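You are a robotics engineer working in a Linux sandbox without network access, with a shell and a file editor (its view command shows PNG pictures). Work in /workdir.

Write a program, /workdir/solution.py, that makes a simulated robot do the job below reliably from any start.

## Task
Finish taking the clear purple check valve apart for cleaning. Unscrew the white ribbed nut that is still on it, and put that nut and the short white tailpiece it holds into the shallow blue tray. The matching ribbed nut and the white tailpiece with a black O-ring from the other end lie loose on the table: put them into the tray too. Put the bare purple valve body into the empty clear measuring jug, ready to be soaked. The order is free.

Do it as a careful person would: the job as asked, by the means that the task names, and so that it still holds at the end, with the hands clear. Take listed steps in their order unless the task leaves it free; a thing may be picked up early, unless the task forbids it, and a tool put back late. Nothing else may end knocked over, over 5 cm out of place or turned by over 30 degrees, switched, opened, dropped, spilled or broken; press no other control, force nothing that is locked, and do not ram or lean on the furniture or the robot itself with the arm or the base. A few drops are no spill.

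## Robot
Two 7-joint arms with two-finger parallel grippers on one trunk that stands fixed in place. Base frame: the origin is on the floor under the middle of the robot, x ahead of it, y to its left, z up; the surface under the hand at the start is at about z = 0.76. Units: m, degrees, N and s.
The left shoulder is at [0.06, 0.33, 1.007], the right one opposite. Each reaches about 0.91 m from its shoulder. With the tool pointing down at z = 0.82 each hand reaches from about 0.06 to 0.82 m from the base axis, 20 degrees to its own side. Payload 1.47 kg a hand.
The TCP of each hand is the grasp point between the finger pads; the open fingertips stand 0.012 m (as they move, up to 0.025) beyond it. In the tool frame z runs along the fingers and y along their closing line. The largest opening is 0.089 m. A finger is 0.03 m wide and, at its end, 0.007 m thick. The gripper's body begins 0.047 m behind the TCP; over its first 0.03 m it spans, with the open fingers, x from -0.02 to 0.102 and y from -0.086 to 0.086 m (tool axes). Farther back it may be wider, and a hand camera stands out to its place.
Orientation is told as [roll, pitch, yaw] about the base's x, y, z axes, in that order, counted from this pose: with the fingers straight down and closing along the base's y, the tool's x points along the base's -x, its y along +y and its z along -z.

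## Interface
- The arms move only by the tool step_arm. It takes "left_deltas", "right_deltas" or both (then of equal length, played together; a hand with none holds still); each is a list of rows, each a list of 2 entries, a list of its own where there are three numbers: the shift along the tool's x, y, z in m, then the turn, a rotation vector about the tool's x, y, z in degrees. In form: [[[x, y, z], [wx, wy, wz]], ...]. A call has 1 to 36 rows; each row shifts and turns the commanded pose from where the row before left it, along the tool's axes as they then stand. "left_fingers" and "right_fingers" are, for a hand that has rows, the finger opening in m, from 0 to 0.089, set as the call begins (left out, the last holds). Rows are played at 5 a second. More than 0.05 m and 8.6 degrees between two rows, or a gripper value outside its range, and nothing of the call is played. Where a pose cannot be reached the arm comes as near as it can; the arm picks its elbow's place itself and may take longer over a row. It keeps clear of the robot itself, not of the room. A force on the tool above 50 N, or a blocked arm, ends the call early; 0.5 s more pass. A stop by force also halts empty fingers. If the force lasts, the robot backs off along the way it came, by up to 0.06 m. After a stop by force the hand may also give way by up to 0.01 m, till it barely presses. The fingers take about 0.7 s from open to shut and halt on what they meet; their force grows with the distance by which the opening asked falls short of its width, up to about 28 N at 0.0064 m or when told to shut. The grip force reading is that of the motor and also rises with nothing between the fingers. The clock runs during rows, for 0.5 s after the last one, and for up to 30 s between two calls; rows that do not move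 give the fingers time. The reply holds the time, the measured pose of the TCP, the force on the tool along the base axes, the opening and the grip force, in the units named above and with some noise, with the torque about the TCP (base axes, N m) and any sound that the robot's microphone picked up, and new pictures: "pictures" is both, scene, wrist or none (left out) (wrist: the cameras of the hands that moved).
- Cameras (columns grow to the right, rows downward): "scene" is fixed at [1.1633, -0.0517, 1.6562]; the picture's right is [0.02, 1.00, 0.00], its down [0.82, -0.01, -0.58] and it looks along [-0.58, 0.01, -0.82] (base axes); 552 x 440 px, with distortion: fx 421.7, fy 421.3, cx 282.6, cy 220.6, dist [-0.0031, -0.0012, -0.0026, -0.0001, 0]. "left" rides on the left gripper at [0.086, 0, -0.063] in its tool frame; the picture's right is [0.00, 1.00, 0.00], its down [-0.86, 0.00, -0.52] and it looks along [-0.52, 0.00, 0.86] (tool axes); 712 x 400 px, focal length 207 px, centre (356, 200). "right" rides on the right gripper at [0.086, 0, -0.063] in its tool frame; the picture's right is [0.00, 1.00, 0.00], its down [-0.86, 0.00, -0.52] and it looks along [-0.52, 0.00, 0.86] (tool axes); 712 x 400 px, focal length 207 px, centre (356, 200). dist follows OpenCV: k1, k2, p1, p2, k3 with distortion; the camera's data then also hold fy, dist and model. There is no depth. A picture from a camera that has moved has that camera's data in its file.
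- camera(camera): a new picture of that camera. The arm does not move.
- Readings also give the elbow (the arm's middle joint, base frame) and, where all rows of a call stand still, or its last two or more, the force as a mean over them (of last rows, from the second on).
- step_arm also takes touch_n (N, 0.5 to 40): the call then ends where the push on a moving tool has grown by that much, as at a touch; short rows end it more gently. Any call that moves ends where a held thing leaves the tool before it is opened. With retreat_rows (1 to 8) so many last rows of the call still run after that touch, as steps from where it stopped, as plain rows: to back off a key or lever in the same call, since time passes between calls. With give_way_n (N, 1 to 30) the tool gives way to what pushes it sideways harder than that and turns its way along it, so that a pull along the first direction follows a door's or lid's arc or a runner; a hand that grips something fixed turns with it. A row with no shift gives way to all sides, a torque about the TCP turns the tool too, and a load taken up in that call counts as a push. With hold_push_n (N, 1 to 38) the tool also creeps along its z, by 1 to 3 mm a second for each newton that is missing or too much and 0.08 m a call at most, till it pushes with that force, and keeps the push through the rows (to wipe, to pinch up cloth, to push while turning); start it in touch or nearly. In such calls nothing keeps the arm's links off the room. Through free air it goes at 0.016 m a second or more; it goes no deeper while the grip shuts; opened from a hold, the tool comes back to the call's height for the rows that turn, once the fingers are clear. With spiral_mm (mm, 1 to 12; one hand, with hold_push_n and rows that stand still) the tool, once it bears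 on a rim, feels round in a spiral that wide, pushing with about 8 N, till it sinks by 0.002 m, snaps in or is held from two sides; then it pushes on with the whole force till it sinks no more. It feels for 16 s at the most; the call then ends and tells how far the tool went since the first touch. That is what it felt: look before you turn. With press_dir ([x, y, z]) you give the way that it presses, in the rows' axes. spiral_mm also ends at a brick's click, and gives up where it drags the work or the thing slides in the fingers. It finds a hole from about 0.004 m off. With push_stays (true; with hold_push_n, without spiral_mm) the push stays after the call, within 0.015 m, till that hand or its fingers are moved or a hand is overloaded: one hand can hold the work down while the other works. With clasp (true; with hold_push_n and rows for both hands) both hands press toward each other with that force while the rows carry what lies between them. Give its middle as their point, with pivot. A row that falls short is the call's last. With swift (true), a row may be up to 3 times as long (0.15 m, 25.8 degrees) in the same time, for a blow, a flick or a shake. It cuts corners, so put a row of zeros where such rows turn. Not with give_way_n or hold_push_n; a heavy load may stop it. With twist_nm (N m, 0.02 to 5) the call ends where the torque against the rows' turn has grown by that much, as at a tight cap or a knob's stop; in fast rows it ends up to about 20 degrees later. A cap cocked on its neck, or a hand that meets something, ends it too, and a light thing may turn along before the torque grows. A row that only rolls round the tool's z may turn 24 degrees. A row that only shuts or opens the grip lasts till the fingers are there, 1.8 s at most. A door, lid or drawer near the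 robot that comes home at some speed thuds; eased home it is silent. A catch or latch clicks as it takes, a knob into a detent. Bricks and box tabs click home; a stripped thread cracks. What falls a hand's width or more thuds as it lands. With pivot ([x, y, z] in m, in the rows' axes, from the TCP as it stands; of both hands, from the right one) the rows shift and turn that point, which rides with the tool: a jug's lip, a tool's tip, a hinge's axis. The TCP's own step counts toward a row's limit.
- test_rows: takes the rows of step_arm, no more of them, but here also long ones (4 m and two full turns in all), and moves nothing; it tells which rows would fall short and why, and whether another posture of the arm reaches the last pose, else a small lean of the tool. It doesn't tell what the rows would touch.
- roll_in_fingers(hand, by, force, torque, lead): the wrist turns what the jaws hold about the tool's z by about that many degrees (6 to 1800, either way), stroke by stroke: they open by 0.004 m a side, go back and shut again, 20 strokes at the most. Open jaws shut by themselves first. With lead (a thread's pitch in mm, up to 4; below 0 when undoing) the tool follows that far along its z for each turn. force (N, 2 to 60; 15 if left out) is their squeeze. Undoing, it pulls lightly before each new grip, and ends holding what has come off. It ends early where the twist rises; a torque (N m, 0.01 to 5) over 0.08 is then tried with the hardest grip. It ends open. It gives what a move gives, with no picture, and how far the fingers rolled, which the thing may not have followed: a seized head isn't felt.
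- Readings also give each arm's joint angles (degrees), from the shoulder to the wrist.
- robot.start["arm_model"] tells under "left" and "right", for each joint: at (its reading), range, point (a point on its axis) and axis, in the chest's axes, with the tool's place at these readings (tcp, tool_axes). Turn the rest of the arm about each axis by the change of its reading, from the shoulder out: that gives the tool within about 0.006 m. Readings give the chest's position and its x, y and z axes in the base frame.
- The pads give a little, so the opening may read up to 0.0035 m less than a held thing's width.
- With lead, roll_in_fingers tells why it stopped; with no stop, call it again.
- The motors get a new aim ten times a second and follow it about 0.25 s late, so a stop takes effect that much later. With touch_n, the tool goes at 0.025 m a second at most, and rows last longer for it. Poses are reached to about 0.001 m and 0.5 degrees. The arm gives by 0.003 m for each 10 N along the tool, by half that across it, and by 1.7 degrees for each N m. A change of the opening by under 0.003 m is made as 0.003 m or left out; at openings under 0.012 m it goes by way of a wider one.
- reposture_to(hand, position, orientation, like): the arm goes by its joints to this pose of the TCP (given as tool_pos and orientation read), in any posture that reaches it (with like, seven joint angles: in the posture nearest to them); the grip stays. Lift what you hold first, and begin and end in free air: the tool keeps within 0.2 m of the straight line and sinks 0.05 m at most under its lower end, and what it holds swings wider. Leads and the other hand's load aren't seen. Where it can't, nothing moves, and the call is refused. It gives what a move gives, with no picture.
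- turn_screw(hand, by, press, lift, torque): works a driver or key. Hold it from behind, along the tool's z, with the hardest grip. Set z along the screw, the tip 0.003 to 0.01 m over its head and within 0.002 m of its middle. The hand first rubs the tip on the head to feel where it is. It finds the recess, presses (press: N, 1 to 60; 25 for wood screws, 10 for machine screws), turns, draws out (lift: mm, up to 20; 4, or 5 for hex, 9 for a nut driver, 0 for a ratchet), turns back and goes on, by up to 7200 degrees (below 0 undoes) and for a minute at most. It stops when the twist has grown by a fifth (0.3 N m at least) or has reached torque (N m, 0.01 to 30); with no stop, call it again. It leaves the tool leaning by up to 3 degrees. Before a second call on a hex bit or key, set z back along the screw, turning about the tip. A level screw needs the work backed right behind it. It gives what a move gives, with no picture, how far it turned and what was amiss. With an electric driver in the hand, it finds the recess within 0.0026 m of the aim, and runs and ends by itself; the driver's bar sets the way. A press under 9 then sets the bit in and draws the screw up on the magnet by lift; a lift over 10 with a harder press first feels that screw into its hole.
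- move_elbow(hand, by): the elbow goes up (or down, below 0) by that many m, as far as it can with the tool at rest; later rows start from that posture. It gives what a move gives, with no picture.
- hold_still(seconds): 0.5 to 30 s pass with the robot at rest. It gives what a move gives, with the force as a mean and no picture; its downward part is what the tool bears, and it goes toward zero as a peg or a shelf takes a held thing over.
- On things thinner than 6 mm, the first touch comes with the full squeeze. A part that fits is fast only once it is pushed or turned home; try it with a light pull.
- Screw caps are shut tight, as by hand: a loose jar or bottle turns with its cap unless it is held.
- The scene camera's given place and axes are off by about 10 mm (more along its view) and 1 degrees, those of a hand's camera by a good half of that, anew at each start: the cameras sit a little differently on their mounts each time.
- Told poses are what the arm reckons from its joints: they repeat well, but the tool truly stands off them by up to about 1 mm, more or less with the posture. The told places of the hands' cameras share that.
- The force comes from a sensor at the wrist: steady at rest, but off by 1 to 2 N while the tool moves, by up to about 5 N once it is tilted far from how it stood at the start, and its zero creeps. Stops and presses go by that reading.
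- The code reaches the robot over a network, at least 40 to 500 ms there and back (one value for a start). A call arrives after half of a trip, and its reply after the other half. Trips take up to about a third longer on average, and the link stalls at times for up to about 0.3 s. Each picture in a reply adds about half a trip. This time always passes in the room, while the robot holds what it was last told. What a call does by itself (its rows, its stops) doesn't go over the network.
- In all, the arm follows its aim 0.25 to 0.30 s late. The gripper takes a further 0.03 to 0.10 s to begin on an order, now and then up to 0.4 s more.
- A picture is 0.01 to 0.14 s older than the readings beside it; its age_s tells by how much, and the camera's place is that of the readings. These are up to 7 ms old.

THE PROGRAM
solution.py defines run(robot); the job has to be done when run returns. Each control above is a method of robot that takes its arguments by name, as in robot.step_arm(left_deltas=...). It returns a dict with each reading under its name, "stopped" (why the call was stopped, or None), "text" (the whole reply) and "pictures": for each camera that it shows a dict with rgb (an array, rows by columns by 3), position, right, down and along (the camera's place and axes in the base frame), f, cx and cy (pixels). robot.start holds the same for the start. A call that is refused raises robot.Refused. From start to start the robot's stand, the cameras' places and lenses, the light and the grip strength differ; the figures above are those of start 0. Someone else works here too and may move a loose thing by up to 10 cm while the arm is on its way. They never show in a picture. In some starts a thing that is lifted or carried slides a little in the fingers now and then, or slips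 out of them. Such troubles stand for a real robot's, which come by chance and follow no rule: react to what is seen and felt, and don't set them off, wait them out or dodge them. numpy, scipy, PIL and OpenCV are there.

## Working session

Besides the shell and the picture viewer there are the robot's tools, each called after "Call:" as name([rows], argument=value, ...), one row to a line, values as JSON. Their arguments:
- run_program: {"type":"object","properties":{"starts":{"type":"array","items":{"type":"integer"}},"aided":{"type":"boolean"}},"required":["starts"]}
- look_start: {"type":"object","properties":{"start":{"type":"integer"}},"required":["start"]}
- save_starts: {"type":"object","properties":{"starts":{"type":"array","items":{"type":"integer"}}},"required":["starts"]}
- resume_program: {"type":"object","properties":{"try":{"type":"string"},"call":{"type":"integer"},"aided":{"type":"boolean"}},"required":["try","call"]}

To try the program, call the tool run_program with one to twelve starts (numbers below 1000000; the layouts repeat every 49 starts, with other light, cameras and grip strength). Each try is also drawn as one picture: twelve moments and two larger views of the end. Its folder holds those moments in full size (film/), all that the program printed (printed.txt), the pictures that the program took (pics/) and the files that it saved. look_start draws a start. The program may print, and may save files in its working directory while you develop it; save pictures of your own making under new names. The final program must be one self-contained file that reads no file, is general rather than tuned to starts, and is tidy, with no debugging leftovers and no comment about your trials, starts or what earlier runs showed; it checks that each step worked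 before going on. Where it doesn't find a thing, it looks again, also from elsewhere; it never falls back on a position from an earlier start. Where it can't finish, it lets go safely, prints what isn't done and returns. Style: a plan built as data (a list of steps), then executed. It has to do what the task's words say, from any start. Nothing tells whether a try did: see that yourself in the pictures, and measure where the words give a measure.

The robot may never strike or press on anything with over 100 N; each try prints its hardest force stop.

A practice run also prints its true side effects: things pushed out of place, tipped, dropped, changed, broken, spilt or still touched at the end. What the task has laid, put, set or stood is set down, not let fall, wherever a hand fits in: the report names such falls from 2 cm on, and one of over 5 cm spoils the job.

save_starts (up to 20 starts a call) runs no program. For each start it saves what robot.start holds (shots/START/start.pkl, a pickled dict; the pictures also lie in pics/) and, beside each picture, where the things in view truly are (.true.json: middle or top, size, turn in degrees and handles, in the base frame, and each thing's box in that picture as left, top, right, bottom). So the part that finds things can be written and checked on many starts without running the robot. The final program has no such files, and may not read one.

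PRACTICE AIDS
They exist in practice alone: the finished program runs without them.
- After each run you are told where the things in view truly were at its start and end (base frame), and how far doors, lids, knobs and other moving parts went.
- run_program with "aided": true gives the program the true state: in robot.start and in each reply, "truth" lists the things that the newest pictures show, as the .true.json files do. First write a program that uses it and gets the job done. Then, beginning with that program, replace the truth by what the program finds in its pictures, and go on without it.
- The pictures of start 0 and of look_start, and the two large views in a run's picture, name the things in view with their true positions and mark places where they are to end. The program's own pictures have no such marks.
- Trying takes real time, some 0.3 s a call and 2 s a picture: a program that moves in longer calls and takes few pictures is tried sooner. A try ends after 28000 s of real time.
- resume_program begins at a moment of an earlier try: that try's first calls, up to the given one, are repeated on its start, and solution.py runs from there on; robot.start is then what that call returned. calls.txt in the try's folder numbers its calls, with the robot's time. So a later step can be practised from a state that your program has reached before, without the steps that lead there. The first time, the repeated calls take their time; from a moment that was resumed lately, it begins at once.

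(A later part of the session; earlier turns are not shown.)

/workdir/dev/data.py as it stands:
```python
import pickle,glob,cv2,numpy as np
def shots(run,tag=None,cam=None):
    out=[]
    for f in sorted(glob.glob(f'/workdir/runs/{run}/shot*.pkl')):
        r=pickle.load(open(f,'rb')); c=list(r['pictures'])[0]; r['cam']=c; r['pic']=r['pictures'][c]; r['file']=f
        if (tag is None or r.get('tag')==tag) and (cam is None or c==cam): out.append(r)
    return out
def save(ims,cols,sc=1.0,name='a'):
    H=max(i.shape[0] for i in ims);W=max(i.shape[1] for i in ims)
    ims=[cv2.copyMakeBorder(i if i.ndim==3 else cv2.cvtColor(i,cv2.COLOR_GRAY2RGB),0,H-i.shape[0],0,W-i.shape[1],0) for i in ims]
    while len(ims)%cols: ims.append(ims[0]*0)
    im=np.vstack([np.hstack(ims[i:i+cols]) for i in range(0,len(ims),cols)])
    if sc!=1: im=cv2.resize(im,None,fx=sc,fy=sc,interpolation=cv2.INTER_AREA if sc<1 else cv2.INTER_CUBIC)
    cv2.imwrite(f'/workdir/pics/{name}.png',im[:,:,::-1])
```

```bash
cd /workdir/dev; cat p6_job.py; cat footer.py vis.py
```

```text
# ---------------------------------------------------------------- what is on the bench

WORK_PLACE = np.array([0.5, 0.06, TABLE_Z])  # where both hands work at ease
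SLOTS = {NUT: np.array([0.0235, 0.0222, 0.0]), TAILPIECE: np.array([0.0531, -0.0281, 0.0])}  # and opposite; tray axes


class Bench:
    """What is known of the things on the table; None stands for a thing that has to be looked for."""

    def __init__(self):
        self.tray = self.jug = self.valve = self.lost_at = None
        self.rings, self.signs = [], []
        self.stage, self.valve_shapes = VALVE, [VALVE]
        self.grid = level_grid(WORK_PLACE, 0.22, 0.01)
        self.bare = np.zeros(self.grid.shape[:2], np.float32)

    def obstacles(self):
        spout = self.jug and Thing.along(JUG_WITH_SPOUT, self.jug.p)
        return [thing for thing in (self.tray, self.jug, spout, self.valve, *self.rings, *self.signs) if thing]

    def laid(self):
        """The rings in the tray."""
        return [ring for ring in self.rings if in_tray(self.tray, ring.p) and ring.bottom() < TABLE_Z + 0.04]

    def loose(self, shape):
        return [ring for ring in self.rings if ring.shape is shape and ring not in self.laid()]

    def lacking(self, shape, rings):
        """How many rings of this shape are neither on the valve nor among these."""
        return 2 - (shape in self.stage.seats) - sum(ring.shape is shape for ring in rings)

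    def rings_found(self):
        return all(self.lacking(shape, self.rings) <= 0 for shape in SLOTS)

    def all_found(self):
        return bool(self.tray and self.jug and self.valve) and self.rings_found()

    def slots(self, shape):
        return self.tray.place(np.array([SLOTS[shape], -SLOTS[shape]]))

    def untidy(self):
        """The rings in the tray that lean, or that take the room of those still to come."""
        laid = self.laid()
        return [ring for ring in laid if ring.tilt > 8
                or len(laid) < 4 and min(apart(ring.p, slot) for slot in self.slots(ring.shape)) > 0.008]

    def body_in_jug(self):
        return bool(self.jug and self.valve) and self.stage is BODY and apart(self.valve.p, self.jug.p) < 0.04

    def forget(self, thing):
        gone = [thing] + (self.laid() if thing is self.tray else [])
        self.rings = [ring for ring in self.rings if ring not in gone]
        self.tray, self.jug, self.valve = (None if known is thing else known for known in (self.tray, self.jug, self.valve))
        self.lost_at = at_height(thing.p, TABLE_Z)

    def set_tray(self, tray):
        """Take the tray's new place; what lies in it goes along."""
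        if self.tray:
            if tray.R[:, 0] @ self.tray.R[:, 0] < 0:
                tray.R = tray.R @ spin(180)
            for ring in self.laid():
                ring.move_to(carried(ring, self.tray, tray))
        self.tray = tray

    def set_valve(self, valve):
        self.valve, self.stage = valve, valve.shape

    def see_valve(self, view, centre, reach):
        """The valve as the view shows it, in the jug or on the table; None if it does not."""
        if self.jug and self.stage is BODY and angle_between(view.p - self.jug.p, UP) < 25:
            inside = self.jug.p + UP * (JUG_FLOOR + BODY.half_length)
            if view.at(view.maps['purple'], level_grid(inside, 0.025, 0.003)).mean() > 0.25:
                return Thing.along(BODY, inside)
        valve = find_valve(view, self.valve_shapes, centre, reach)
        return valve and (valve if valve.upright else with_lean(valve, view))

    def see_all(self, view, centre, reach):
        """Take in whatever an overview shows within reach of centre, except what lies in the tray."""
        tray = sure(find_tray(view), 0.7)
        if tray and (self.tray is None or apart(tray.p, self.tray.p) > 0.015):
            self.set_tray(tray)
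        self.jug = sure(find_jug(view, centre, reach), 0.4) or self.jug
        valve = self.see_valve(view, centre, reach)
        if valve:
            self.set_valve(valve)
        signs = find_signs(view, centre, reach + 0.1)
        self.signs = signs + [old for old in self.signs if all(apart(old.p, sign.p) > 0.12 for sign in signs)]
        for ring in find_rings(view, centre, reach, self.tray, [thing for thing in (self.valve, *self.laid()) if thing]):
            if not in_tray(self.tray, ring.p):
                self.rings = [old for old in self.rings if apart(old.p, ring.p) > 0.035] + [ring]

    def see_tray(self, view, held):
        """Take in what a close view shows in the tray and round it."""
        laid = [ring for ring in self.laid() if ring is not held]
        kept = list(filter(None, (sure(refit(ring, view), 0.75) for ring in laid)))
        self.rings = [ring for ring in self.rings if ring not in laid] + kept
        known = [thing for thing in (self.valve, *self.rings) if thing]
        self.rings += [with_lean(ring, view) for ring in find_rings(view, self.tray.p, 0.11, self.tray, known)]

    def stations(self, thing):
        """Places on the table for the thing, with their costs: bare, roomy and near the work place."""
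        points = self.grid[::2, ::2].reshape(-1, 3)
        gaps = np.min([other.distance(points + UP * 0.015) for other in self.obstacles() if other is not thing]
                      + [np.ones(len(points))], axis=0)
        costs = (np.linalg.norm(points - WORK_PLACE, axis=1) / 0.05 + np.maximum(0.11 - gaps, 0) / 0.02
                 + 20 * (1 - cv2.blur(self.bare, (9, 9))[::2, ::2].ravel()))
        return [(points[i], costs[i]) for i in np.argsort(costs)[:12]]

    def places_in_tray(self, ring):
        """Places on the tray's floor for the ring, with their costs: clear of the walls and the others, near a slot."""
        laid = [other for other in self.laid() if other is not ring]
        local = level_grid(UP * TRAY_FLOOR, 0.06, 0.001).reshape(-1, 3)
        points = self.tray.place(local)
        gaps = np.min([(TRAY_INSIDE - np.abs(local[:, :2])).min(1)]
                      + [other.distance(points + UP * z) for other in laid for z in (0.003, 0.015, 0.028)], axis=0)
        gaps -= ring.shape.radius
        for slot in self.slots(ring.shape):
            costs = 100 * np.linalg.norm((points - slot) * FLAT, axis=1) - 200 * np.minimum(gaps, 0.004) + 100 * (gaps < 0.0012)
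            best = costs.argmin()
            yield points[best], costs[best] + 5 * min(apart(slot, other.p) for other in laid or [ring])


# ---------------------------------------------------------------- ways to grip and to set down

GRIP_HEIGHT = {NUT: 0.002, TAILPIECE: 0.0125}  # over the middle; a tailpiece is held above the tray's rim
REST_GAP = 0.005  # set-down ways end so far above the resting place


def grip_width(shape):
    return 0.0455 if shape is TAILPIECE else 2 * shape.radius


def grasp(point, R, width, depth):
    """The pose in which the point lies between the pads, so deep behind the fingertips."""
    return Pose(point - R[:, 2] * (fingertip(width) - depth), R)


def grips_from_above(arm, ring):
    for off, tilt in product(range(-90, 91, 15), (0, 15, 30)):
        R = turn(swing(UP, ring.top_end)) @ tool_axes(arm.azimuth(ring.p) + off, tilt)
        grip = grasp(ring.p + ring.top_end * (GRIP_HEIGHT[ring.shape] + tilt / 4000), R, grip_width(ring.shape), 0.01)
        for spare, cost in ((0.026, 0.0), (0.012, 0.8)):
            yield Way(cost + abs(off) / 200 + tilt / 8, [moved(grip, ring.top_end * 0.06), grip], 2 * ring.shape.radius + spare)


def grips_across(arm, thing):
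    """Grips on a lying thing; with the camera toward the end that is to be uppermost, the hand can stand it up."""
    along, depth, tilts = (0.01, 0.01, (-25, -15)) if thing.shape in SLOTS else (-0.008, 0.016, (0, -15, 15, -30, 30))
    for end, (rank, tilt), lean in product((thing.axis, -thing.axis), enumerate(tilts), (0, 10, -10, 20, -20)):
        top = thing.axis if thing.shape.seats else end
        R = turn(end * np.radians(lean)) @ turn(swing(unit(end * FLAT), end)) @ tool_axes(heading_of(end), tilt)
        grip = grasp(thing.p + top * along, R, grip_width(thing.shape), depth)
        awkward = abs(wrapped(heading_of(end) - arm.azimuth(thing.p))) / 180
        cost = rank + abs(lean) / 15 + awkward + 5 * (top @ end < 0 or tilt > 0)
        for spare, more in ((0.028, 0.0), (0.014, 0.8)):
            yield Way(cost + more, [moved(grip, UP * 0.065), grip], 2 * thing.shape.radius + spare)


def level_heading(arm, p):
    """The heading for level fingers at p: across the line from the shoulder, which keeps the wrist off the table."""
    return arm.azimuth(p) - 58 * arm.side


def grips_from_the_side(arm, valve):
    for off in (0, -12, 12, -25, 25, -40, 116 * arm.side):
        R = tool_axes(level_heading(arm, valve.p) + off, 90)
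        grip = grasp(valve.p - UP * 0.008, R, grip_width(BODY), 0.016)
        yield Way(abs(off) / 30, [moved(grip, -R[:, 2] * 0.055), grip], FULL_OPENING)


def grips_on_the_thread(arm, body, tilt):
    for off in (0, -30, 30, -60, 60):
        R = tool_axes(arm.azimuth(body.p) - 30 * arm.side + off, tilt)
        grip = grasp(body.p + UP * (BODY.half_length + 0.002), R, THREAD_WIDTH, 0.017)
        yield Way(abs(off) / 60, [moved(grip, -R[:, 2] * 0.07), grip], 0.08)


def setting(arm, place, heading, upright=True):
    """The pose, with this heading, in which the load rests on the place: upright, or as it hangs now."""
    load, R = arm.held, arm.pose.R
    if upright:
        top = load.top_end if load.upright or load.shape.seats else load.axis * np.sign(load.axis @ R[:, 0])
        R = turn(swing(top, UP)) @ R
    R = spin(heading - tool_heading(R)) @ R
    load = carried(load, arm.pose, Pose(np.zeros(3), R))
    return Pose(place - at_height(load.p, load.bottom()), R)


def way_down(cost, rest, height, opening):
    return Way(cost, [moved(rest, UP * height), moved(rest, UP * REST_GAP)], opening)


def ways_onto_table(arm):
    """The load stands up at a station; if it cannot, it lies there so that the next grip can stand it up."""
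    reversed_grip = not arm.held.upright and bool(arm.held.shape.seats) and arm.held.axis @ arm.pose.R[:, 0] < 0
    for (place, cost), off in product(arm.bench.stations(arm.held), (0, -15, 15, -30, 30, 58 * arm.side)):
        heading, cost = level_heading(arm, place) + off, cost + abs(off) / 30
        yield way_down(cost, setting(arm, place, heading), 0.04, arm.width + 0.02)
        if not arm.held.upright:
            yield way_down(cost + 30, setting(arm, place, heading + 180 * reversed_grip, False), 0.04, arm.width + 0.02)


def ways_into_tray(arm):
    for (place, cost), off in product(arm.bench.places_in_tray(arm.held), range(-105, 106, 15)):
        heading = arm.azimuth(place) + off
        turning = abs(wrapped(heading - tool_heading(arm.pose.R))) / 300
        yield way_down(cost + turning, setting(arm, place, heading), 0.047, arm.width + 0.008)


def ways_into_jug(arm):
    """The body may go in off-centre, for reach, and end a little above the floor, where the rim bars the fingers."""
    jug = arm.bench.jug
    heading = arm.azimuth(jug.p)
    for nearer, short in product(np.arange(0, 0.017, 0.002), np.arange(-REST_GAP, 0.025, 0.003)):
        rest = setting(arm, jug.p + UP * (JUG_FLOOR + short) - level(heading) * nearer, heading)
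        yield way_down(300 * short + 100 * nearer, rest, JUG_RIM + 0.013 - short, arm.width + 0.006)


def tilt_for_jug(arm):
    """The steepest slant of the fingers with which the arm reaches over the jug."""
    jug = arm.bench.jug
    heading = arm.azimuth(jug.p)
    for nearer, tilt in product((0.007, 0.016), range(35, 66, 5)):
        top = jug.p + UP * (JUG_RIM + 2 * BODY.half_length + 0.02) - level(heading) * nearer
        if arm.reaches(grasp(top, tool_axes(heading, tilt), THREAD_WIDTH, 0.017)):
            return tilt
    raise Trouble('the jug is out of reach')


# ---------------------------------------------------------------- the job

OVERVIEW, CLOSE = 0.36, 0.2
SEARCH_PLACES = [np.array([x, y, TABLE_Z]) for x, y in
                 ((0.62, 0.0), (0.85, 0.0), (0.45, 0.12), (0.45, -0.2), (0.72, 0.2), (0.72, -0.22), (1.0, 0.15), (1.0, -0.15))]
STROKE, NUT_GRIP = 300, 0.008


class Job:
    def __init__(self, robot):
        self.robot, self.bench = robot, Bench()
        self.left, self.right = Arm(robot, 'left', self.bench), Arm(robot, 'right', self.bench)
        self.left.other, self.right.other = self.right, self.left
        self.confirmed = False

    # looking

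    def arm_for(self, p, liked):
        """The liked arm if p is well within its reach, else the nearer one."""
        return liked if apart(liked.shoulder, p) < 0.78 else min(liked, liked.other, key=lambda arm: apart(arm.shoulder, p))

    def clear_for(self, arm):
        """Free the arm of the valve, and get the other one out of its way unless that holds the valve."""
        if arm.held and arm.held is self.bench.valve and arm.held.bottom() < TABLE_Z + 0.01:
            arm.let_go(FULL_OPENING)
        if not arm.other.held:
            arm.other.park()

    def look(self, arm, target, distance, offs=(35, 0, -35, 70, -70), tilt=31):
        """A view from above; where the arm cannot get over the target, from nearer its shoulder or from higher."""
        self.clear_for(arm)
        azimuth, ways = arm.azimuth(target), []
        for off, nearer, higher in product(offs, (0, 0.04, 0.08, 0.14, 0.2), (0, 0.05, 0.12)):
            R = tool_axes(azimuth - off * arm.side, tilt)
            p = target - level(azimuth) * nearer - R @ (CAMERA_AXIS * (distance + higher) + CAMERA_PLACE)
            ways.append(Way(abs(off - offs[0]) / 100 + 15 * nearer + 20 * higher, [Pose(p, R)], FULL_OPENING))
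        arm.take([way._replace(opening=arm.width) for way in ways] if arm.held else ways, 'a viewpoint')
        view = arm.view()
        if arm.held:
            view.open = view.beside([arm.held])
        self.bench.bare = np.maximum(self.bench.bare, view.at(view.maps['table'] * view.open, self.bench.grid))
        return view

    def survey(self):
        """Look from one place after another till nothing is missing."""
        bench = self.bench
        self.free_hands()
        for arm in (self.left, self.right):
            if bench.lost_at is None and not bench.all_found():
                bench.see_all(arm.view(), SEARCH_PLACES[0], 0.36)
        for place in [bench.lost_at] * (bench.lost_at is not None) + SEARCH_PLACES:
            if not bench.all_found():
                bench.see_all(self.look(self.arm_for(place, self.right), place, OVERVIEW), place, 0.28)
                if bench.tray and not bench.rings_found() and apart(place, bench.tray.p) < 0.25:
                    self.inspect_tray(self.right)
        if not bench.all_found():
            raise Trouble('something is not to be seen anywhere')

    def calibrate(self, hand):
        """Find how the hand's camera truly sits, from several views of the tray."""
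        arm, tray = getattr(self, hand), self.bench.tray
< truncated lines 293-408 >
...ay.stops[0])
            self.inspect_tray(arm)
        raise Trouble(f'the {arm.held.shape.name} does not come to rest in the tray')

    def stow(self, ring):
        """Lay the ring in the tray; one that lies on its side is only stood up."""
        arm = self.arm_for(ring.p, self.right)
        ring = self.look_for_ring(arm, ring)
        upright = ring.upright
        self.pick_up(arm, ring, (grips_from_above if upright else grips_across)(arm, ring), grip_width(ring.shape))
        if upright:
            self.lay_in_tray(arm)
        else:
            self.put_on_table(arm)

    def carry_off(self, arm, ring, barer):
        """Lift the gripped ring off the valve, which then has the barer shape, and lay it in the tray."""
        bench = self.bench
        bench.valve.shape = bench.stage = barer
        bench.valve_shapes = [VALVE, LOOSENED_VALVE, CAPPED_BODY, BODY]
        bench.rings.append(ring)
        arm.hold(ring)
        arm.move(moved(arm.pose, UP * (bench.valve.points()[:, 2].max() + 0.018 - ring.bottom())), step=0.01)
        self.lay_in_tray(arm)

    def free_hands(self):
        """Set down whatever the hands hold, and back them away from things."""
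        for arm in (self.right, self.left):
            if arm.held and arm.held.bottom() > TABLE_Z + 0.008:
                with suppress(Trouble, self.robot.Refused):
                    arm.move(moved(arm.pose, UP * 0.02))
                    self.put_on_table(arm)
            with suppress(Trouble, self.robot.Refused):
                if arm.held:
                    arm.move(moved(arm.pose, UP * (TABLE_Z - 0.01 - arm.held.bottom())), step=0.004, touch=TOUCH)
            with suppress(Trouble, self.robot.Refused):
                if arm.held or arm.room(Posture(arm.pose, arm.joints), arm.width) < 0.02 or arm.pose.p[2] < TABLE_Z + 0.06:
                    arm.let_go(0.014)

    # the steps

    def stow_loose(self, shape):
        self.stow(best_of(self.bench.loose(shape)))

    def tidy_tray(self):
        self.stow(max(self.bench.untidy(), key=lambda ring: ring.p[2]))

    def stand_valve(self):
        arm = self.arm_for(self.bench.valve.p, self.left)
        valve = self.look_for_valve(arm)
        if not valve.upright:
            self.pick_up(arm, valve, grips_across(arm, valve), grip_width(BODY))
            self.put_on_table(arm)

    def hold_valve(self):
        arm, valve = self.left, self.bench.valve
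        self.clear_for(arm)
        with self.forgetting(valve):
            self.approach(arm, valve, grips_from_the_side(arm, valve))
            arm.close_on(grip_width(BODY))
        arm.hold(valve)

    def reach_for_nut(self, arm, valve):
        """Look down on the nut from two sides and bring the fingers round it, the wrist wound back for a stroke."""
        above, views = valve.seated(NUT).p + UP * 0.1, []
        for off in (30, -STROKE / 2):
            arm.take([Way(abs(more), [Pose(above, tool_axes(arm.azimuth(above) + off + more))], 0.08) for more in (0, 15, 30)],
                     'the nut on the valve')
            views.append(arm.view())
        seen = sure(fit(valve, views, ANY_WAY[:5] * np.array([[1], [1], [0.05], [0.1], [0.1]])), 0.4)
        if seen is None:
            raise Trouble('the nut is not where it should be')
        valve.move_to(seen)
        grip = Pose(valve.seated(NUT).p + UP * NUT_GRIP, tool_axes(tool_heading(arm.pose.R)))
        if arm.move(moved(grip, UP * 0.045)) or arm.move(grip, step=0.005, touch=TOUCH):
            raise Trouble('the fingers met something on the way to the nut')

    def unscrew_nut(self):
        arm, valve = self.right, self.bench.valve
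        with self.forgetting(valve):
            self.reach_for_nut(arm, valve)
            height, lead = arm.pose.p[2], UP * THREAD_PITCH / 360
            for _ in range(8):
                arm.close_on(grip_width(NUT))
                arm.roll(-30, lead * 30, per_row=5)
                arm.roll(30 - STROKE, lead * (STROKE - 30), per_row=20)
                height += lead[2] * STROKE
                if not arm.move(moved(arm.pose, UP * 0.01), step=0.0015, touch=TOUCH):
                    break
                arm.set_fingers(0.075)
                arm.roll(STROKE, UP * (height - arm.pose.p[2]), per_row=23)
            else:
                raise Trouble('the nut does not come off')
            arm.close_on(grip_width(NUT))
        self.carry_off(arm, Thing.along(NUT, arm.pose.p - UP * NUT_GRIP), CAPPED_BODY)

    def lift_off_tailpiece(self):
        arm, valve = self.right, self.bench.valve
        self.clear_for(arm)
        with self.forgetting(valve):
            self.approach(arm, valve, grips_from_above(arm, valve.seated(TAILPIECE)))
            arm.close_on(grip_width(TAILPIECE))
        self.carry_off(arm, valve.seated(TAILPIECE), BODY)

    def soak_body(self):
        bench = self.bench
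        arm = min(self.left, self.right, key=lambda arm: apart(arm.shoulder, bench.jug.p) - 0.003 * arm.side)
        self.clear_for(arm.other if arm.other.held else arm)
        self.see_jug(self.look(arm, bench.jug.p + UP * 0.05, 0.3))
        body, tilt = bench.valve, tilt_for_jug(arm)
        with self.forgetting(body):
            self.pick_up(arm, body, grips_on_the_thread(arm, body, tilt), THREAD_WIDTH)
        heading = arm.azimuth(bench.jug.p)
        arm.take([Way(back + 2 * height, [setting(arm, bench.jug.p - level(heading) * back + UP * height, heading)], arm.width)
                  for back in (0.14, 0.18, 0.22) for height in (0.04, 0.07, 0.12)], 'the jug')
        view = arm.view()
        view.open = view.beside([body])
        self.see_jug(view)
        way = arm.take(ways_into_jug(arm), 'the inside of the jug', [JUG_WITH_SPOUT])
        if not self.lower(arm, way, 0.003):
            arm.move(way.stops[0])
            raise Trouble('the valve body does not go into the jug')
        arm.let_go(0.006)
        view = self.look(arm, bench.jug.p + UP * 0.05, 0.3)
        bench.forget(body)
        self.see_jug(view)
        bench.see_all(view, bench.jug.p, 0.15)

    def confirm(self):
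        self.inspect_tray(self.right)
        self.confirmed = True

    @contextmanager
    def forgetting(self, thing):
        """After trouble in here the thing is looked for anew."""
        try:
            yield
        except Trouble:
            self.bench.forget(thing)
            raise

    def finish(self):
        self.free_hands()
        for arm in (self.left, self.right):
            with suppress(Trouble, self.robot.Refused):
                arm.park()


# ---------------------------------------------------------------- the plan

Step = namedtuple('Step', 'goal done ready act tries')


def valve_stands(bench):
    return bool(bench.valve) and bench.valve.upright


PLAN = [
    Step('the tray, the jug, the valve and its loose parts are found',
         lambda job, bench: bench.all_found(), lambda job, bench: True, Job.survey, 12),
    Step('the left camera is calibrated',
         lambda job, bench: job.left.calibrated, lambda job, bench: bench.tray, partial(Job.calibrate, hand='left'), 3),
    Step('the right camera is calibrated',
         lambda job, bench: job.right.calibrated, lambda job, bench: bench.tray, partial(Job.calibrate, hand='right'), 3),
    Step('what is in the tray lies flat and leaves room for the rest',
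         lambda job, bench: not bench.untidy(), lambda job, bench: True, Job.tidy_tray, 5),
    Step('every nut that is off the valve lies in the tray',
         lambda job, bench: bench.lacking(NUT, bench.laid()) <= 0, lambda job, bench: bench.tray and bench.loose(NUT),
         partial(Job.stow_loose, shape=NUT), 10),
    Step('every tailpiece that is off the valve lies in the tray',
         lambda job, bench: bench.lacking(TAILPIECE, bench.laid()) <= 0, lambda job, bench: bench.tray and bench.loose(TAILPIECE),
         partial(Job.stow_loose, shape=TAILPIECE), 10),
    Step('the valve stands on its bare end',
         lambda job, bench: valve_stands(bench), lambda job, bench: bench.valve, Job.stand_valve, 8),
    Step('the valve is held while its nut is on it',
         lambda job, bench: job.left.held or NUT not in bench.stage.seats, lambda job, bench: valve_stands(bench),
         Job.hold_valve, 8),
    Step('the nut is unscrewed and laid in the tray',
         lambda job, bench: NUT not in bench.stage.seats, lambda job, bench: job.left.held and bench.tray, Job.unscrew_nut, 5),
    Step('the tailpiece is lifted off and laid in the tray',
         lambda job, bench: bench.stage is BODY, lambda job, bench: bench.stage is CAPPED_BODY and bench.valve and bench.tray,
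         Job.lift_off_tailpiece, 5),
    Step('the bare body is in the jug',
         lambda job, bench: bench.body_in_jug(), lambda job, bench: bench.stage is BODY and valve_stands(bench) and bench.jug,
         Job.soak_body, 6),
    Step('a last look at the tray is taken',
         lambda job, bench: job.confirmed, lambda job, bench: bench.tray, Job.confirm, 2),
]


def run(robot):
    job, tries = Job(robot), Counter()

    def undone():
        return [step for step in PLAN if not step.done(job, job.bench)]

    while step := next((step for step in undone() if step.ready(job, job.bench) and tries[step] < step.tries), None):
        tries[step] += 1
        try:
            step.act(job)
        except (Trouble, robot.Refused) as trouble:
            print(f'Trouble on the way to "{step.goal}": {trouble}')
            job.free_hands()
    job.finish()
    print('\n'.join(f'Not done: {step.goal}' for step in undone()) or 'Done.')


# ================= DEV LOGGING
import pickle as _pk, time as _time, traceback as _tb
_log=open('log.txt','w'); _S=dict(n=0,T={},t=0,cpu=_time.process_time())
def _p(*a): print(*a,file=_log,flush=True)
def _f(v,k=3): return '['+' '.join(f'{x:.{k}f}' for x in v)+']'
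_NAMES={'valve':['clear check valve'],'nut':['inlet union nut','outlet union nut'],'tailpiece':['inlet tailpiece','outlet tailpiece'],'tray':['blue parts tray'],'jug':['measuring jug']}
def _d(t):
    if t is None: return 'None'
    s=f'{t.shape.name} {_f(t.p)} tilt {t.tilt:.0f} s={t.score:.2f}'
    c=[]
    for n in _NAMES.get(t.shape.name.split()[0],[]):
        if n in _S['T']:
            T=_S['T'][n]; p=np.array(T['centre'],float)
            if n=='measuring jug': p=at_height(p-0.015*level(T['yaw']),TABLE_Z)
            if n=='blue parts tray': p[2]=TABLE_Z
            c.append((t.p-p,T.get('tilt')))
    if c:
        e,tl=min(c,key=lambda x:np.linalg.norm(x[0])); s+=f' ERR {_f(e*1000,1)} ({tl})'
    return s
class _Rob:
    def __init__(s,r): s.r=r; s.start=r.start; s.Refused=r.Refused; s.take(r.start); s.calls=0
    def take(s,r):
        for t in r.get('truth') or []:
            if 'centre' not in t: continue
            o=_S['T'].get(t['name'])
            if o is not None and np.linalg.norm(np.array(o['centre'])-t['centre'])>0.004 and 'ring' not in t['name'] and 'flap' not in t['name']: _p('      moved',t['name'],o['centre'],'->',t['centre'],t.get('tilt'))
            _S['T'][t['name']]=t
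    def camera(s,camera):
        r=s.r.camera(camera=camera); _S['n']+=1; s.take(r); s.calls+=1
        _S['last']=r; _p(f'   #{s.calls} pic',_S['n'],camera); return r
    def step_arm(s,**k):
        r=s.r.step_arm(**k); s.calls+=1; h='left' if 'left_deltas' in k else 'right'; _S['t']=r['t']
        R=Rot.from_euler('xyz',r[h+'_orientation'],degrees=True).as_matrix()@np.diag([-1.,1,-1])
        extra=[l for l in r['text'].split('\n') if not l.startswith(('t:','left_','right_','chest')) and 'joints allow' not in l and 'was asked' not in l]
        _p(f"   #{s.calls} t{r['t']} {h[0]} n{len(k[h+'_deltas'])}",_f(r[h+'_tool_pos'],4),f"h{tool_heading(R):.0f} t{angle_between(R[:,2],-UP):.0f} F",_f(r[h+'_ft_force'],1),'T',_f(r[h+'_ft_torque'],2),'w',r[h+'_gripper_width'],_f(r[h+'_joint angles'],0),'STOP' if r['stopped'] else '',extra or '')
        return r
    def __getattr__(s,n): return getattr(s.r,n)
def _wrap(cls,name,show):
    f=cls.__dict__[name]; static=isinstance(f,staticmethod); f=f.__func__ if static else f
    def g(*a,**k):
        r=f(*a,**k); s=show(r,*a,**k)
        if s: _p('  ',name,s)
        return r
    setattr(cls,name,staticmethod(g) if static else g)
def _all(b): return ''.join('\n        '+_d(t) for t in (b.tray,b.jug,b.valve,*b.rings))+f'\n        signs {[_f(s.p[:2],2) for s in b.signs]}'
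_wrap(Bench,'see_all',lambda r,b,*a:_all(b))
_wrap(Bench,'see_tray',lambda r,b,*a:''.join('\n        '+_d(t) for t in (b.tray,*b.rings)))
_wrap(Job,'look_for_ring',lambda r,*a:_d(r))
_wrap(Job,'see_jug',lambda r,j,*a:_d(j.bench.jug))
_wrap(Job,'see_load',lambda r,arm,view:_d(arm.held)+f' sup {support(arm.held,view):.2f}')
_wrap(Job,'reach_for_nut',lambda r,j,arm,v:_d(v)+' | '+_d(v.seated(NUT)))
_wrap(Arm,'take',lambda r,arm,ways,what,*a:f'{what} cost {r.cost:.2f} room {arm.room(Posture(r.stops[-1],None),r.opening,*a)*1000:.1f}')
def _view(arm,_v=Arm.view):
    v=_v(arm); _pk.dump(dict(_S['last'],tint=arm.tint,mount=arm.mount,pose=tuple(arm.pose),width=arm.width),open(f"shot{_S['n']:02d}_{arm.hand}.pkl",'wb')); return v
Arm.view=_view
def refit(t,v,_r=refit):
    r=_r(t,v); _p('      refit',_d(r),'by',_f((r.p-t.p)*1000,1)); return r
def calibrate(v,t,_c=calibrate):
    m,r=_c(v,t); _p('      calibrate',_f(m*1000,1),_d(r)); return m,r
def _act(step):
    def act(job):
        _p('STEP',step.goal,f"t={_S['t']} cpu={_time.process_time()-_S['cpu']:.0f}")
        try: step.act(job)
        except Exception as e:
            _p('TROUBLE',repr(e) if isinstance(e,Trouble) else _tb.format_exc()); raise
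    return step._replace(act=act)
PLAN=[_act(s) for s in PLAN]
def run(robot,_run=run):
    _run(_Rob(robot)); _p('END',_S['t'],f"cpu={_time.process_time()-_S['cpu']:.0f}")
exec(open('/workdir/dev/final.py').read())
from data import *
np.set_printoptions(precision=3,suppress=True,linewidth=200)
def truth(r): return {t['name']:t for t in r['truth']}
def shot(run,n):
    f=glob.glob(f'/workdir/runs/{run}/shot{n:02d}_*.pkl')[0]; r=pickle.load(open(f,'rb')); c=list(r['pictures'])[0]
    return View(r['pictures'][c],r['tint'],r['mount']),r
def draw(view,things,sc=2,crop=True,pad=25):
    im=cv2.resize(view.rgb,None,fx=sc,fy=sc,interpolation=cv2.INTER_CUBIC); allp=[]
    for t in things:
        for e in edges_of(t,view):
            P=view.project(t.place(e.points)); allp.append(P)
            for p in P: cv2.circle(im,tuple(((p*sc-0.5)*16).astype(int).tolist()),16,(0,255,0) if e.kind!='bore' else (255,0,0),-1,shift=4)
    if crop and allp:
        P=np.vstack(allp); a=np.maximum((P.min(0)-pad)*sc,0).astype(int); b=np.maximum((P.max(0)+pad)*sc,a+10).astype(int); im=im[a[1]:b[1],a[0]:b[0]]
    return im
class _R: pass
def fake(start=0):
    r=_R(); r.start=pickle.load(open(f'/workdir/shots/{start}/start.pkl','rb')); r.Refused=KeyError; return Job(r)
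def put(arm,q,w):
    arm.joints=np.radians(q); arm.pose=arm.kinematics.chain(arm.joints)[0]; arm.width=w
```

```bash
cd /workdir/dev; sed -n 285,415p p6_job.py; ls ../runs; cat ../runs/012_start0/log.txt | cut -c1-220 | head -150
```

```text
                if bench.tray and not bench.rings_found() and apart(place, bench.tray.p) < 0.25:
                    self.inspect_tray(self.right)
        if not bench.all_found():
            raise Trouble('something is not to be seen anywhere')

    def calibrate(self, hand):
        """Find how the hand's camera truly sits, from several views of the tray."""
        arm, tray = getattr(self, hand), self.bench.tray
        views = [self.look(arm, tray.p, distance, (off, off * 0.8), tilt)
                 for off, tilt, distance in ((-100, 15, 0.26), (-30, 35, 0.26), (35, 31, 0.17), (100, 15, 0.26))]
        seen = find_tray(views[1])
        if seen:
            mount, seen = calibrate(views, seen)
        if not sure(seen, 0.8):
            self.bench.forget(tray)
            raise Trouble('the views of the tray do not agree')
        arm.mount, arm.tint, arm.calibrated = mount, np.median([table_tint(view.rgb) for view in views], axis=0), True
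        self.bench.set_tray(seen)

    def inspect_tray(self, arm):
        bench = self.bench
        for _ in range(2):
            expected = bench.tray
            view = self.look(arm, expected.p + UP * 0.02, CLOSE)
            tray = sure(best_of((find_tray(view), refit(expected, view))), 0.55)
            if tray is None:
                bench.forget(expected)
                raise Trouble('the tray is no longer where it was')
            bench.set_tray(tray)
            if apart(tray.p, expected.p) < 0.03:
                break
        bench.see_tray(view, arm.held)

    def look_for_ring(self, arm, expected):
        bench = self.bench
        view = self.look(arm, expected.p, CLOSE)
        bench.forget(expected)
        found = find_rings(view, expected.p, 0.13, bench.tray, [thing for thing in (bench.valve, *bench.rings) if thing])
        if not found:
            raise Trouble(f'the {expected.shape.name} is no longer where it was')
        ring = with_lean(min(found, key=lambda ring: apart(ring.p, expected.p)), view)
        bench.rings.append(ring)
        return ring

    def look_for_valve(self, arm):
        expected = self.bench.valve
        view = self.look(arm, expected.p, 0.27)
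        self.bench.forget(expected)
        self.bench.see_all(view, expected.p, 0.25)
        if self.bench.valve is None:
            raise Trouble('the valve is no longer where it was')
        return self.bench.valve

    def see_jug(self, view):
        expected = self.bench.jug
        jug = sure(best_of((refit(expected, view), find_jug(view, expected.p, 0.14))), 0.3)
        if jug is None:
            self.bench.forget(expected)
            raise Trouble('the jug is no longer where it was')
        self.bench.jug = jug

    @staticmethod
    def see_load(arm, view):
        """Correct the load's place, where the view shows that it slid or swung in the fingers."""
        load, (x, y, z), none = arm.held, arm.pose.R.T, np.zeros(3)
        slide, pivot = np.r_[z, none], np.r_[np.cross(y, load.p - arm.pose.p), y]
        guesses = [load.shifted(slide * far + pivot * angle) for far in (0, 0.004, 0.008) for angle in (0, -0.12, 0.12)]
        freedoms = np.array([np.r_[x, none] * 0.002, slide * 0.003, pivot * 0.04])
        seen = sure(best_fit(guesses, view, freedoms, (6, 4, 3, 2)), 0.55)
        if seen and seen.score > support(load, view) + 0.1:
            load.move_to(seen)

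    # handling

    def approach(self, arm, thing, ways):
        """Bring the open fingers round the thing, after a last look that it is still there."""
        name = thing.shape.name
        grip = arm.take(ways, f'the {name}', [thing]).stops[-1]
        seen = sure(refit(thing, arm.view()), 0.45)
        if seen is None or apart(seen.p, thing.p) > 0.012:
            raise Trouble(f'the {name} is not where it was seen')
        aim = carried(Thing(thing.shape, *grip), thing, seen)
        thing.move_to(seen)
        if apart(aim.p, grip.p) > 0.003:
            arm.move(Pose(arm.pose.p + aim.p - grip.p, aim.R))
        if arm.move(Pose(aim.p, aim.R), step=0.005, touch=TOUCH):
            raise Trouble(f'the fingers met something on the way to the {name}')

    def pick_up(self, arm, thing, ways, width):
        self.approach(arm, thing, [way for way in ways if arm.room(Posture(way.stops[-1], None), width, [thing]) > 0])
        arm.close_on(width)
        arm.hold(thing)
        arm.move(moved(arm.pose, UP * 0.05), step=0.0125)

    @staticmethod
    def lower(arm, way, beyond=0.008):
        """Lower the load by touch; tell whether it came to rest at the height that it should."""
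        rest = moved(way.stops[-1], -UP * REST_GAP)
        if not arm.move(moved(rest, UP * 0.02), step=0.005, touch=TOUCH):
            arm.move(moved(rest, -UP * beyond), step=0.0025, touch=3.0)
        return arm.pose.p[2] < rest.p[2] + 0.011

    def put_on_table(self, arm):
        arm.take(ways_onto_table(arm), 'a free place')
        self.see_load(arm, arm.view())
        if not self.lower(arm, arm.take(ways_onto_table(arm), 'a free place'), 0.015):
            raise Trouble(f'the {arm.held.shape.name} met something above the table')
        arm.let_go(0.03)

    def lay_in_tray(self, arm):
        bench = self.bench
        for _ in range(3):
            arm.take(ways_into_tray(arm), 'a place in the tray')
            view = arm.view()
            self.see_load(arm, view)
            view.open = view.beside([arm.held])
            tray = sure(refit(bench.tray, view), 0.6)
            if tray:
                bench.set_tray(tray)
                way = arm.take(ways_into_tray(arm), 'a place in the tray')
                if self.lower(arm, way):
                    arm.let_go(0.008)
                    return self.inspect_tray(arm)
                arm.move(way.stops[0])
            self.inspect_tray(arm)
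        raise Trouble(f'the {arm.held.shape.name} does not come to rest in the tray')

    def stow(self, ring):
        """Lay the ring in the tray; one that lies on its side is only stood up."""
        arm = self.arm_for(ring.p, self.right)
        ring = self.look_for_ring(arm, ring)
003_start0
004_start0
005_start0
006_start0
007_start0
008_start0
009_start0
009_start1
009_start2
009_start3
009_start4
009_start5
010_start10
010_start11
010_start13
010_start14
010_start6
010_start7
010_start8
010_start9
011_start0
012_start0
STEP the tray, the jug, the valve and its loose parts are found t=0 cpu=0
   #1 pic 1 left
   see_all 
        tray [0.596 -0.141 0.760] tilt 0 s=0.98 ERR [6.4 8.6 0.0] (0)
        jug [0.908 0.007 0.760] tilt 0 s=0.77 ERR [7.5 6.9 0.0] (0)
        valve [0.680 0.056 0.791] tilt 90 s=0.61 ERR [6.5 6.4 0.0] (90)
        tailpiece [0.512 0.055 0.776] tilt 0 s=0.85 ERR [12.2 4.7 0.0] (0)
        nut [0.477 -0.044 0.774] tilt 0 s=0.80 ERR [7.3 6.5 0.5] (0)
        signs []
STEP the left camera is calibrated t=0 cpu=2
   #2 t5.6 r n16 [0.2996 -0.4006 1.1001] h60 t0 F [0.0 -0.1 0.2] T [0.01 -0.01 0.01] w 0.0888 [22 -49 -22 130 -16 96 -54]  
   take its parking place cost 0.00 room 328.0
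   #3 t12.1 l n28 [0.5997 -0.1376 0.9260] h39 t15 F [0.1 0.6 -1.1] T [-0.07 -0.04 -0.02] w 0.0888 [50 64 -16 28 -1 87 82]  
   take a viewpoint cost 0.20 room 134.0
   #4 pic 2 left
   #5 t14.5 l n7 [0.5455 -0.1310 0.9189] h-11 t35 F [2.1 0.9 -0.9] T [-0.11 0.18 -0.09] w 0.0888 [67 27 -23 103 -24 25 57]  
   take a viewpoint cost 0.00 room 121.5
   #6 pic 3 left
   #7 t18.0 l n9 [0.5865 -0.1025 0.8316] h-76 t31 F [1.8 -0.7 1.2] T [0.17 0.26 -0.12] w 0.0888 [7 43 34 98 -2 22 -46]  
   take a viewpoint cost 0.00 room 35.0
   #8 pic 4 left
   #9 t20.2 l n6 [0.5948 -0.1449 0.9265] h-121 t15 F [0.7 0.2 0.4] T [-0.01 0.09 -0.02] w 0.0888 [30 68 34 23 -16 90 -79]  
   take a viewpoint cost 0.20 room 132.6
   #10 pic 5 left
      calibrate [-2.3 -7.6 -6.9 -6.2 -7.7 1.3] tray [0.589 -0.150 0.760] tilt 0 s=0.95 ERR [-0.7 0.1 0.0] (0)
STEP the right camera is calibrated t=20.2 cpu=2
   #11 t25.7 l n17 [0.3006 0.3982 1.1026] h-60 t0 F [0.0 -0.1 -0.1] T [0.01 0.00 0.00] w 0.0888 [-24 -44 5 131 3 93 -80]  
   take its parking place cost 0.00 room 328.0
   #12 t30.1 r n18 [0.5911 -0.1556 0.9268] h-82 t15 F [0.0 0.2 0.5] T [-0.02 -0.01 0.00] w 0.0888 [18 22 7 95 -18 68 114]  
   take a viewpoint cost 0.00 room 132.2
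   #13 pic 6 right
   #14 t33.0 r n10 [0.5385 -0.1402 0.9195] h-11 t35 F [-0.1 -0.4 0.4] T [0.03 0.04 0.02] w 0.0888 [16 -1 9 136 -53 25 81]  
   take a viewpoint cost 0.00 room 121.5
   #15 pic 7 right
   #16 t36.4 r n9 [0.5657 -0.1816 0.8810] h54 t31 F [-0.3 -1.0 0.2] T [0.12 -0.04 0.03] w 0.0888 [1 7 12 131 47 26 -82]  
   take a viewpoint cost 1.00 room 85.2
   #17 pic 8 right
   #18 t39.1 r n9 [0.5860 -0.1465 0.9259] h119 t15 F [0.0 -0.4 0.1] T [0.06 -0.01 -0.02] w 0.0888 [2 22 13 96 11 66 -109]  
   take a viewpoint cost 0.00 room 132.5
   #19 pic 9 right
      calibrate [0.7 -5.4 0.7 1.8 1.7 -0.5] tray [0.590 -0.151 0.760] tilt 0 s=0.94 ERR [-0.1 -0.7 0.0] (0)
STEP every nut that is off the valve lies in the tray t=39.1 cpu=3
   #20 t41.6 r n7 [0.4637 -0.0820 0.8766] h69 t31 F [-0.4 -0.8 0.1] T [0.07 -0.06 -0.02] w 0.0888 [8 -1 20 141 54 25 -88]  
   take a viewpoint cost 0.00 room 78.9
   #21 pic 10 right
   look_for_ring nut [0.470 -0.050 0.774] tilt 0 s=1.00 ERR [0.4 -0.1 0.5] (0)
   #22 t45.4 r n8 [0.4717 -0.0521 0.8495] h124 t15 F [-0.4 -0.4 0.0] T [0.06 -0.06 -0.01] w 0.0888 [10 16 20 119 13 48 -104]  
   take the nut cost 2.33 room 14.6
   #23 pic 11 right
      refit nut [0.470 -0.050 0.774] tilt 0 s=0.80 ERR [0.0 -0.4 0.5] (0) by [-0.3 -0.3 0.0]
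   #24 t48.8 r n12 [0.4719 -0.0516 0.7898] h124 t15 F [0.1 -0.5 0.3] T [0.07 -0.01 0.00] w 0.0888 [10 23 19 121 12 40 -105]  
   #25 t50.8 r n1 [0.4719 -0.0516 0.7903] h124 t15 F [0.2 -0.6 0.2] T [0.08 0.01 -0.01] w 0.0624 [10 23 19 121 12 40 -105]  
   #26 t52.4 r n5 [0.4719 -0.0519 0.8404] h124 t15 F [0.0 -0.3 -0.5] T [0.04 0.00 0.00] w 0.0624 [9 17 20 119 13 47 -104]  
   #27 t54.0 r n4 [0.5693 -0.1280 0.8410] h127 t16 F [-0.1 -0.3 -0.4] T [0.06 -0.02 -0.02] w 0.0624 [5 28 14 102 10 57 -116]  
   take a place in the tray cost -0.12 room 2.9
      moved inlet union nut [0.47, -0.05, 0.774] -> [0.568, -0.126, 0.825] 0
   #28 pic 12 right
   see_load nut [0.567 -0.127 0.825] tilt 0 s=0.80 ERR [-0.7 -0.8 0.2] (0) sup 0.96
      refit tray [0.590 -0.150 0.760] tilt 0 s=0.89 ERR [-0.1 0.2 0.0] (0) by [0.0 0.9 0.0]
   #29 t55.1 r n1 [0.5693 -0.1283 0.8418] h127 t15 F [-0.2 -0.5 -0.4] T [0.08 -0.02 -0.01] w 0.0624 [5 28 13 102 9 57 -115]  
   take a place in the tray cost -0.74 room 2.9
   #30 t57.0 r n6 [0.5699 -0.1285 0.8146] h127 t15 F [-0.3 -0.8 -0.2] T [0.10 -0.05 -0.03] w 0.0624 [5 30 14 104 10 53 -116]  
   #31 t59.5 r n12 [0.5695 -0.1286 0.7972] h127 t15 F [0.0 -0.4 0.3] T [-0.01 0.00 0.00] w 0.0624 [5 32 14 104 9 51 -116] STOP 
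   #32 t60.6 r n1 [0.5699 -0.1284 0.7973] h127 t15 F [-0.1 -0.4 0.1] T [0.06 -0.01 -0.01] w 0.0708 [5 32 14 103 9 51 -116]  
   #33 t61.8 r n3 [0.5698 -0.1280 0.8524] h127 t15 F [-0.3 -0.4 -0.1] T [0.06 -0.04 -0.01] w 0.0708 [4 27 14 102 10 58 -115]  
   #34 t64.6 r n10 [0.5658 -0.1832 0.8821] h54 t31 F [-0.5 -0.6 0.2] T [0.06 -0.04 0.01] w 0.0888 [0 7 13 131 47 25 -82]  
   take a viewpoint cost 0.00 room 72.8
      moved inlet union nut [0.568, -0.126, 0.825] -> [0.568, -0.126, 0.778] 0
   #35 pic 13 right
      refit tray [0.589 -0.150 0.760] tilt 0 s=0.98 ERR [0.9 -0.4 0.0] (0) by [-1.0 -0.7 0.0]
      refit nut [0.569 -0.126 0.781] tilt 0 s=1.00 ERR [0.9 0.0 3.4] (0) by [2.2 2.0 0.0]
   see_tray 
        tray [0.589 -0.150 0.760] tilt 0 s=0.98 ERR [0.9 -0.4 0.0] (0)
        tailpiece [0.512 0.055 0.776] tilt 0 s=0.85 ERR [12.2 4.7 0.0] (0)
        nut [0.569 -0.126 0.781] tilt 0 s=1.00 ERR [0.9 0.0 3.4] (0)
STEP every tailpiece that is off the valve lies in the tray t=64.6 cpu=5
   #36 t66.8 r n6 [0.5024 0.0162 0.8780] h75 t31 F [-0.6 -1.0 0.5] T [0.08 -0.08 -0.03] w 0.0888 [13 14 23 125 40 24 -76]  
   take a viewpoint cost 0.00 room 82.3
   #37 pic 14 right
   look_for_ring tailpiece [0.500 0.050 0.776] tilt 0 s=1.00 ERR [0.0 -0.2 0.0] (0)
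   #38 t69.3 r n6 [0.4996 0.0487 0.8617] h41 t0 F [-0.1 0.3 0.7] T [-0.03 -0.02 0.00] w 0.0748 [39 27 2 98 -2 55 1]  
   take the tailpiece cost 0.00 room 24.3
   #39 pic 15 right
      refit tailpiece [0.501 0.050 0.776] tilt 0 s=0.83 ERR [0.6 -0.3 0.0] (0) by [0.5 -0.1 0.0]
   #40 t72.9 r n13 [0.5006 0.0505 0.8005] h41 t0 F [0.0 -0.2 0.3] T [0.02 0.00 0.01] w 0.0748 [38 33 2 100 -2 47 1]  
   #41 t74.7 r n1 [0.5006 0.0503 0.8005] h41 t0 F [0.1 -0.2 0.3] T [0.02 0.02 0.02] w 0.0492 [38 33 2 100 -2 47 1]  
   #42 t76.3 r n5 [0.5002 0.0509 0.8503] h41 t0 F [-0.2 0.1 0.0] T [-0.01 -0.04 0.02] w 0.0492 [38 28 3 98 -1 53 1]  
   #43 t79.2 r n7 [0.5619 -0.2027 0.8506] h44 t0 F [-0.1 0.1 0.1] T [-0.01 -0.01 0.02] w 0.0492 [17 17 -3 115 2 48 -31]  
   take a place in the tray cost -0.38 room 7.7
      moved inlet tailpiece [0.5, 0.05, 0.776] -> [0.561, -0.203, 0.826] 0
   #44 pic 16 right
   see_load tailpiece [0.562 -0.203 0.826] tilt 0 s=0.83 ERR [0.9 -0.2 0.1] (0) sup 0.78
      refit tray [0.589 -0.151 0.760] tilt 0 s=0.88 ERR [0.7 -0.9 0.0] (0) by [-0.2 -0.5 0.0]
   #45 t81.2 r n1 [0.5608 -0.2037 0.8511] h44 t0 F [-0.3 0.0 0.4] T [0.00 -0.04 0.01] w 0.0492 [17 17 -3 115 2 48 -31]  
   take a place in the tray cost -0.40 room 7.7
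   #46 t83.0 r n6 [0.5609 -0.2034 0.8244] h45 t0 F [-0.3 0.1 0.6] T [-0.02 -0.04 0.00] w 0.0492 [19 20 -6 116 3 44 -32]  
   #47 t85.9 r n12 [0.5615 -0.2037 0.8041] h44 t1 F [-0.4 0.2 0.7] T [-0.05 -0.07 0.00] w 0.0492 [19 22 -5 117 4 41 -33] STOP 
   #48 t87.0 r n1 [0.5615 -0.2037 0.8041] h44 t1 F [-0.4 0.1 0.4] T [-0.01 -0.05 0.01] w 0.0568 [19 22 -5 117 4 41 -33]  
   #49 t88.2 r n3 [0.5602 -0.2039 0.8592] h44 t1 F [-0.3 -0.1 0.4] T [-0.01 -0.05 -0.01] w 0.0568 [19 16 -5 115 2 49 -32]  
   #50 t90.0 r n5 [0.5647 -0.1839 0.8821] h54 t31 F [-0.7 -1.2 0.4] T [0.12 -0.06 0.02] w 0.0888 [7 7 6 132 50 25 -84]  
   take a viewpoint cost 0.00 room 71.2
      moved inlet tailpiece [0.561, -0.203, 0.826] -> [0.561, -0.204, 0.78] 0
   #51 pic 17 right
      refit tray [0.589 -0.151 0.760] tilt 0 s=0.87 ERR [0.5 -0.6 0.0] (0) by [-0.2 0.3 0.0]
      refit nut [0.568 -0.126 0.781] tilt 0 s=1.00 ERR [0.4 -0.2 3.4] (0) by [-0.0 0.0 0.0]
      refit tailpiece [0.561 -0.205 0.780] tilt 0 s=0.99 ERR [0.0 -1.2 -0.4] (0) by [-0.5 -1.2 0.0]
   see_tray 
        tray [0.589 -0.151 0.760] tilt 0 s=0.87 ERR [0.5 -0.6 0.0] (0)
        nut [0.568 -0.126 0.781] tilt 0 s=1.00 ERR [0.4 -0.2 3.4] (0)
        tailpiece [0.561 -0.205 0.780] tilt 0 s=0.99 ERR [0.0 -1.2 -0.4] (0)
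STEP the valve stands on its bare end t=90.0 cpu=6
   #52 t93.4 r n11 [0.3007 -0.3990 1.1006] h60 t0 F [0.1 0.1 0.6] T [-0.02 0.02 0.01] w 0.0888 [-8 -44 -5 131 -4 93 -71]  
   take its parking place cost 0.00 room 328.0
   #53 t97.5 l n13 [0.6596 0.0918 0.9642] h-59 t31 F [2.5 -0.3 0.8] T [0.08 0.36 -0.15] w 0.0888 [-8 21 29 102 17 36 -54]  
   take a viewpoint cost 0.00 room 128.9
   #54 pic 18 left
   see_all 
        tray [0.589 -0.151 0.760] tilt 0 s=0.87 ERR [0.5 -0.6 0.0] (0)
        jug [0.908 0.007 0.760] tilt 0 s=0.77 ERR [7.5 6.9 0.0] (0)
        valve [0.673 0.050 0.791] tilt 90 s=0.85 ERR [-0.8 -0.2 0.0] (90)
        nut [0.568 -0.126 0.781] tilt 0 s=1.00 ERR [0.4 -0.2 3.4] (0)
        tailpiece [0.561 -0.205 0.780] tilt 0 s=0.99 ERR [0.0 -1.2 -0.4] (0)
        signs ['[0.79 -0.16]']
   #55 t101.5 l n8 [0.6759 0.0564 0.8595] h-114 t0 F [0.3 0.0 -0.1] T [-0.01 0.05 0.00] w 0.0888 [11 49 22 65 -18 69 -82]  
   take the valve cost 0.50 room 23.0
   #56 pic 19 left
      refit valve [0.673 0.049 0.791] tilt 90 s=0.73 ERR [-1.1 -1.2 0.0] (90) by [-0.3 -1.0 0.0]
   #57 t105.0 l n13 [0.6762 0.0566 0.7937] h-114 t0 F [0.1 -0.1 -0.3] T [0.01 0.02 0.00] w 0.0888 [11 54 21 67 -19 62 -81]  
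   #58 t106.8 l n1 [0.6763 0.0570 0.7942] h-114 t0 F [0.2 -0.1 -0.2] T [-0.01 0.02 0.01] w 0.0604 [11 54 21 67 -19 62 -81]  
   #59 t108.5 l n5 [0.6755 0.0568 0.8441] h-114 t0 F [0.1 0.2 -2.6] T [0.04 -0.01 0.00] w 0.0604 [11 51 22 65 -18 68 -82]  
   #60 t111.8 l n12 [0.4997 0.0633 0.8549] h-90 t90 F [4.3 -1.3 2.5] T [0.71 0.04 -0.64] w 0.0604 [-61 78 70 128 38 33 -136]  
   take a free place cost 0.00 room 5.0
      moved clear check valve [0.674, 0.05, 0.791] -> [0.501, 0.059, 0.862] 0
      moved outlet tailpiece [0.641, -0.023, 0.791] -> [0.501, 0.06, 0.942] 180
      moved outlet union nut [0.649, -0.006, 0.791] -> [0.501, 0.06, 0.923] 0
   #61 pic 20 left
   see_load valve [0.500 0.060 0.863] tilt 2 s=0.62 ERR [-1.0 0.8 0.7] (0) sup 0.62
   #62 t113.1 l n1 [0.4994 0.0636 0.8553] h-89 t88 F [3.8 -1.5 2.1] T [0.67 0.05 -0.58] w 0.0604 [-61 76 70 128 38 32 -136]  
   take a free place cost 0.00 room 5.0
   #63 t114.5 l n4 [0.4996 0.0637 0.8358] h-90 t88 F [4.5 -1.4 2.2] T [0.67 0.06 -0.65] w 0.0604 [-60 78 68 127 37 32 -137]  
   #64 t117.2 l n14 [0.4996 0.0629 0.8170] h-89 t88 F [4.9 -1.9 4.4] T [0.61 0.04 -0.64] w 0.0604 [-59 80 66 126 36 32 -138] STOP 
   #65 t118.5 l n1 [0.5000 0.0639 0.8171] h-89 t88 F [4.4 -1.4 4.5] T [0.65 0.06 -0.64] w 0.0888 [-59 80 66 126 36 33 -138]  
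   #66 t119.8 l n3 [0.4991 0.1183 0.8189] h-89 t88 F [4.4 -1.6 4.5] T [0.65 0.06 -0.66] w 0.0888 [-66 76 64 126 33 40 -136]  
STEP the valve is held while its nut is on it t=119.8 cpu=7
   #67 t120.6 l n1 [0.4996 0.1184 0.8165] h-89 t90 F [4.3 -1.6 4.7] T [0.69 0.04 -0.63] w 0.0888 [-66 78 63 125 33 41 -137]  
   take the valve cost 0.00 room 16.7
      moved clear check valve [0.501, 0.059, 0.862] -> [0.501, 0.061, 0.823] 0
      moved outlet tailpiece [0.501, 0.06, 0.942] -> [0.501, 0.061, 0.903] 180
      moved outlet union nut [0.501, 0.06, 0.923] -> [0.501, 0.061, 0.885] 0
   #68 pic 21 left
```

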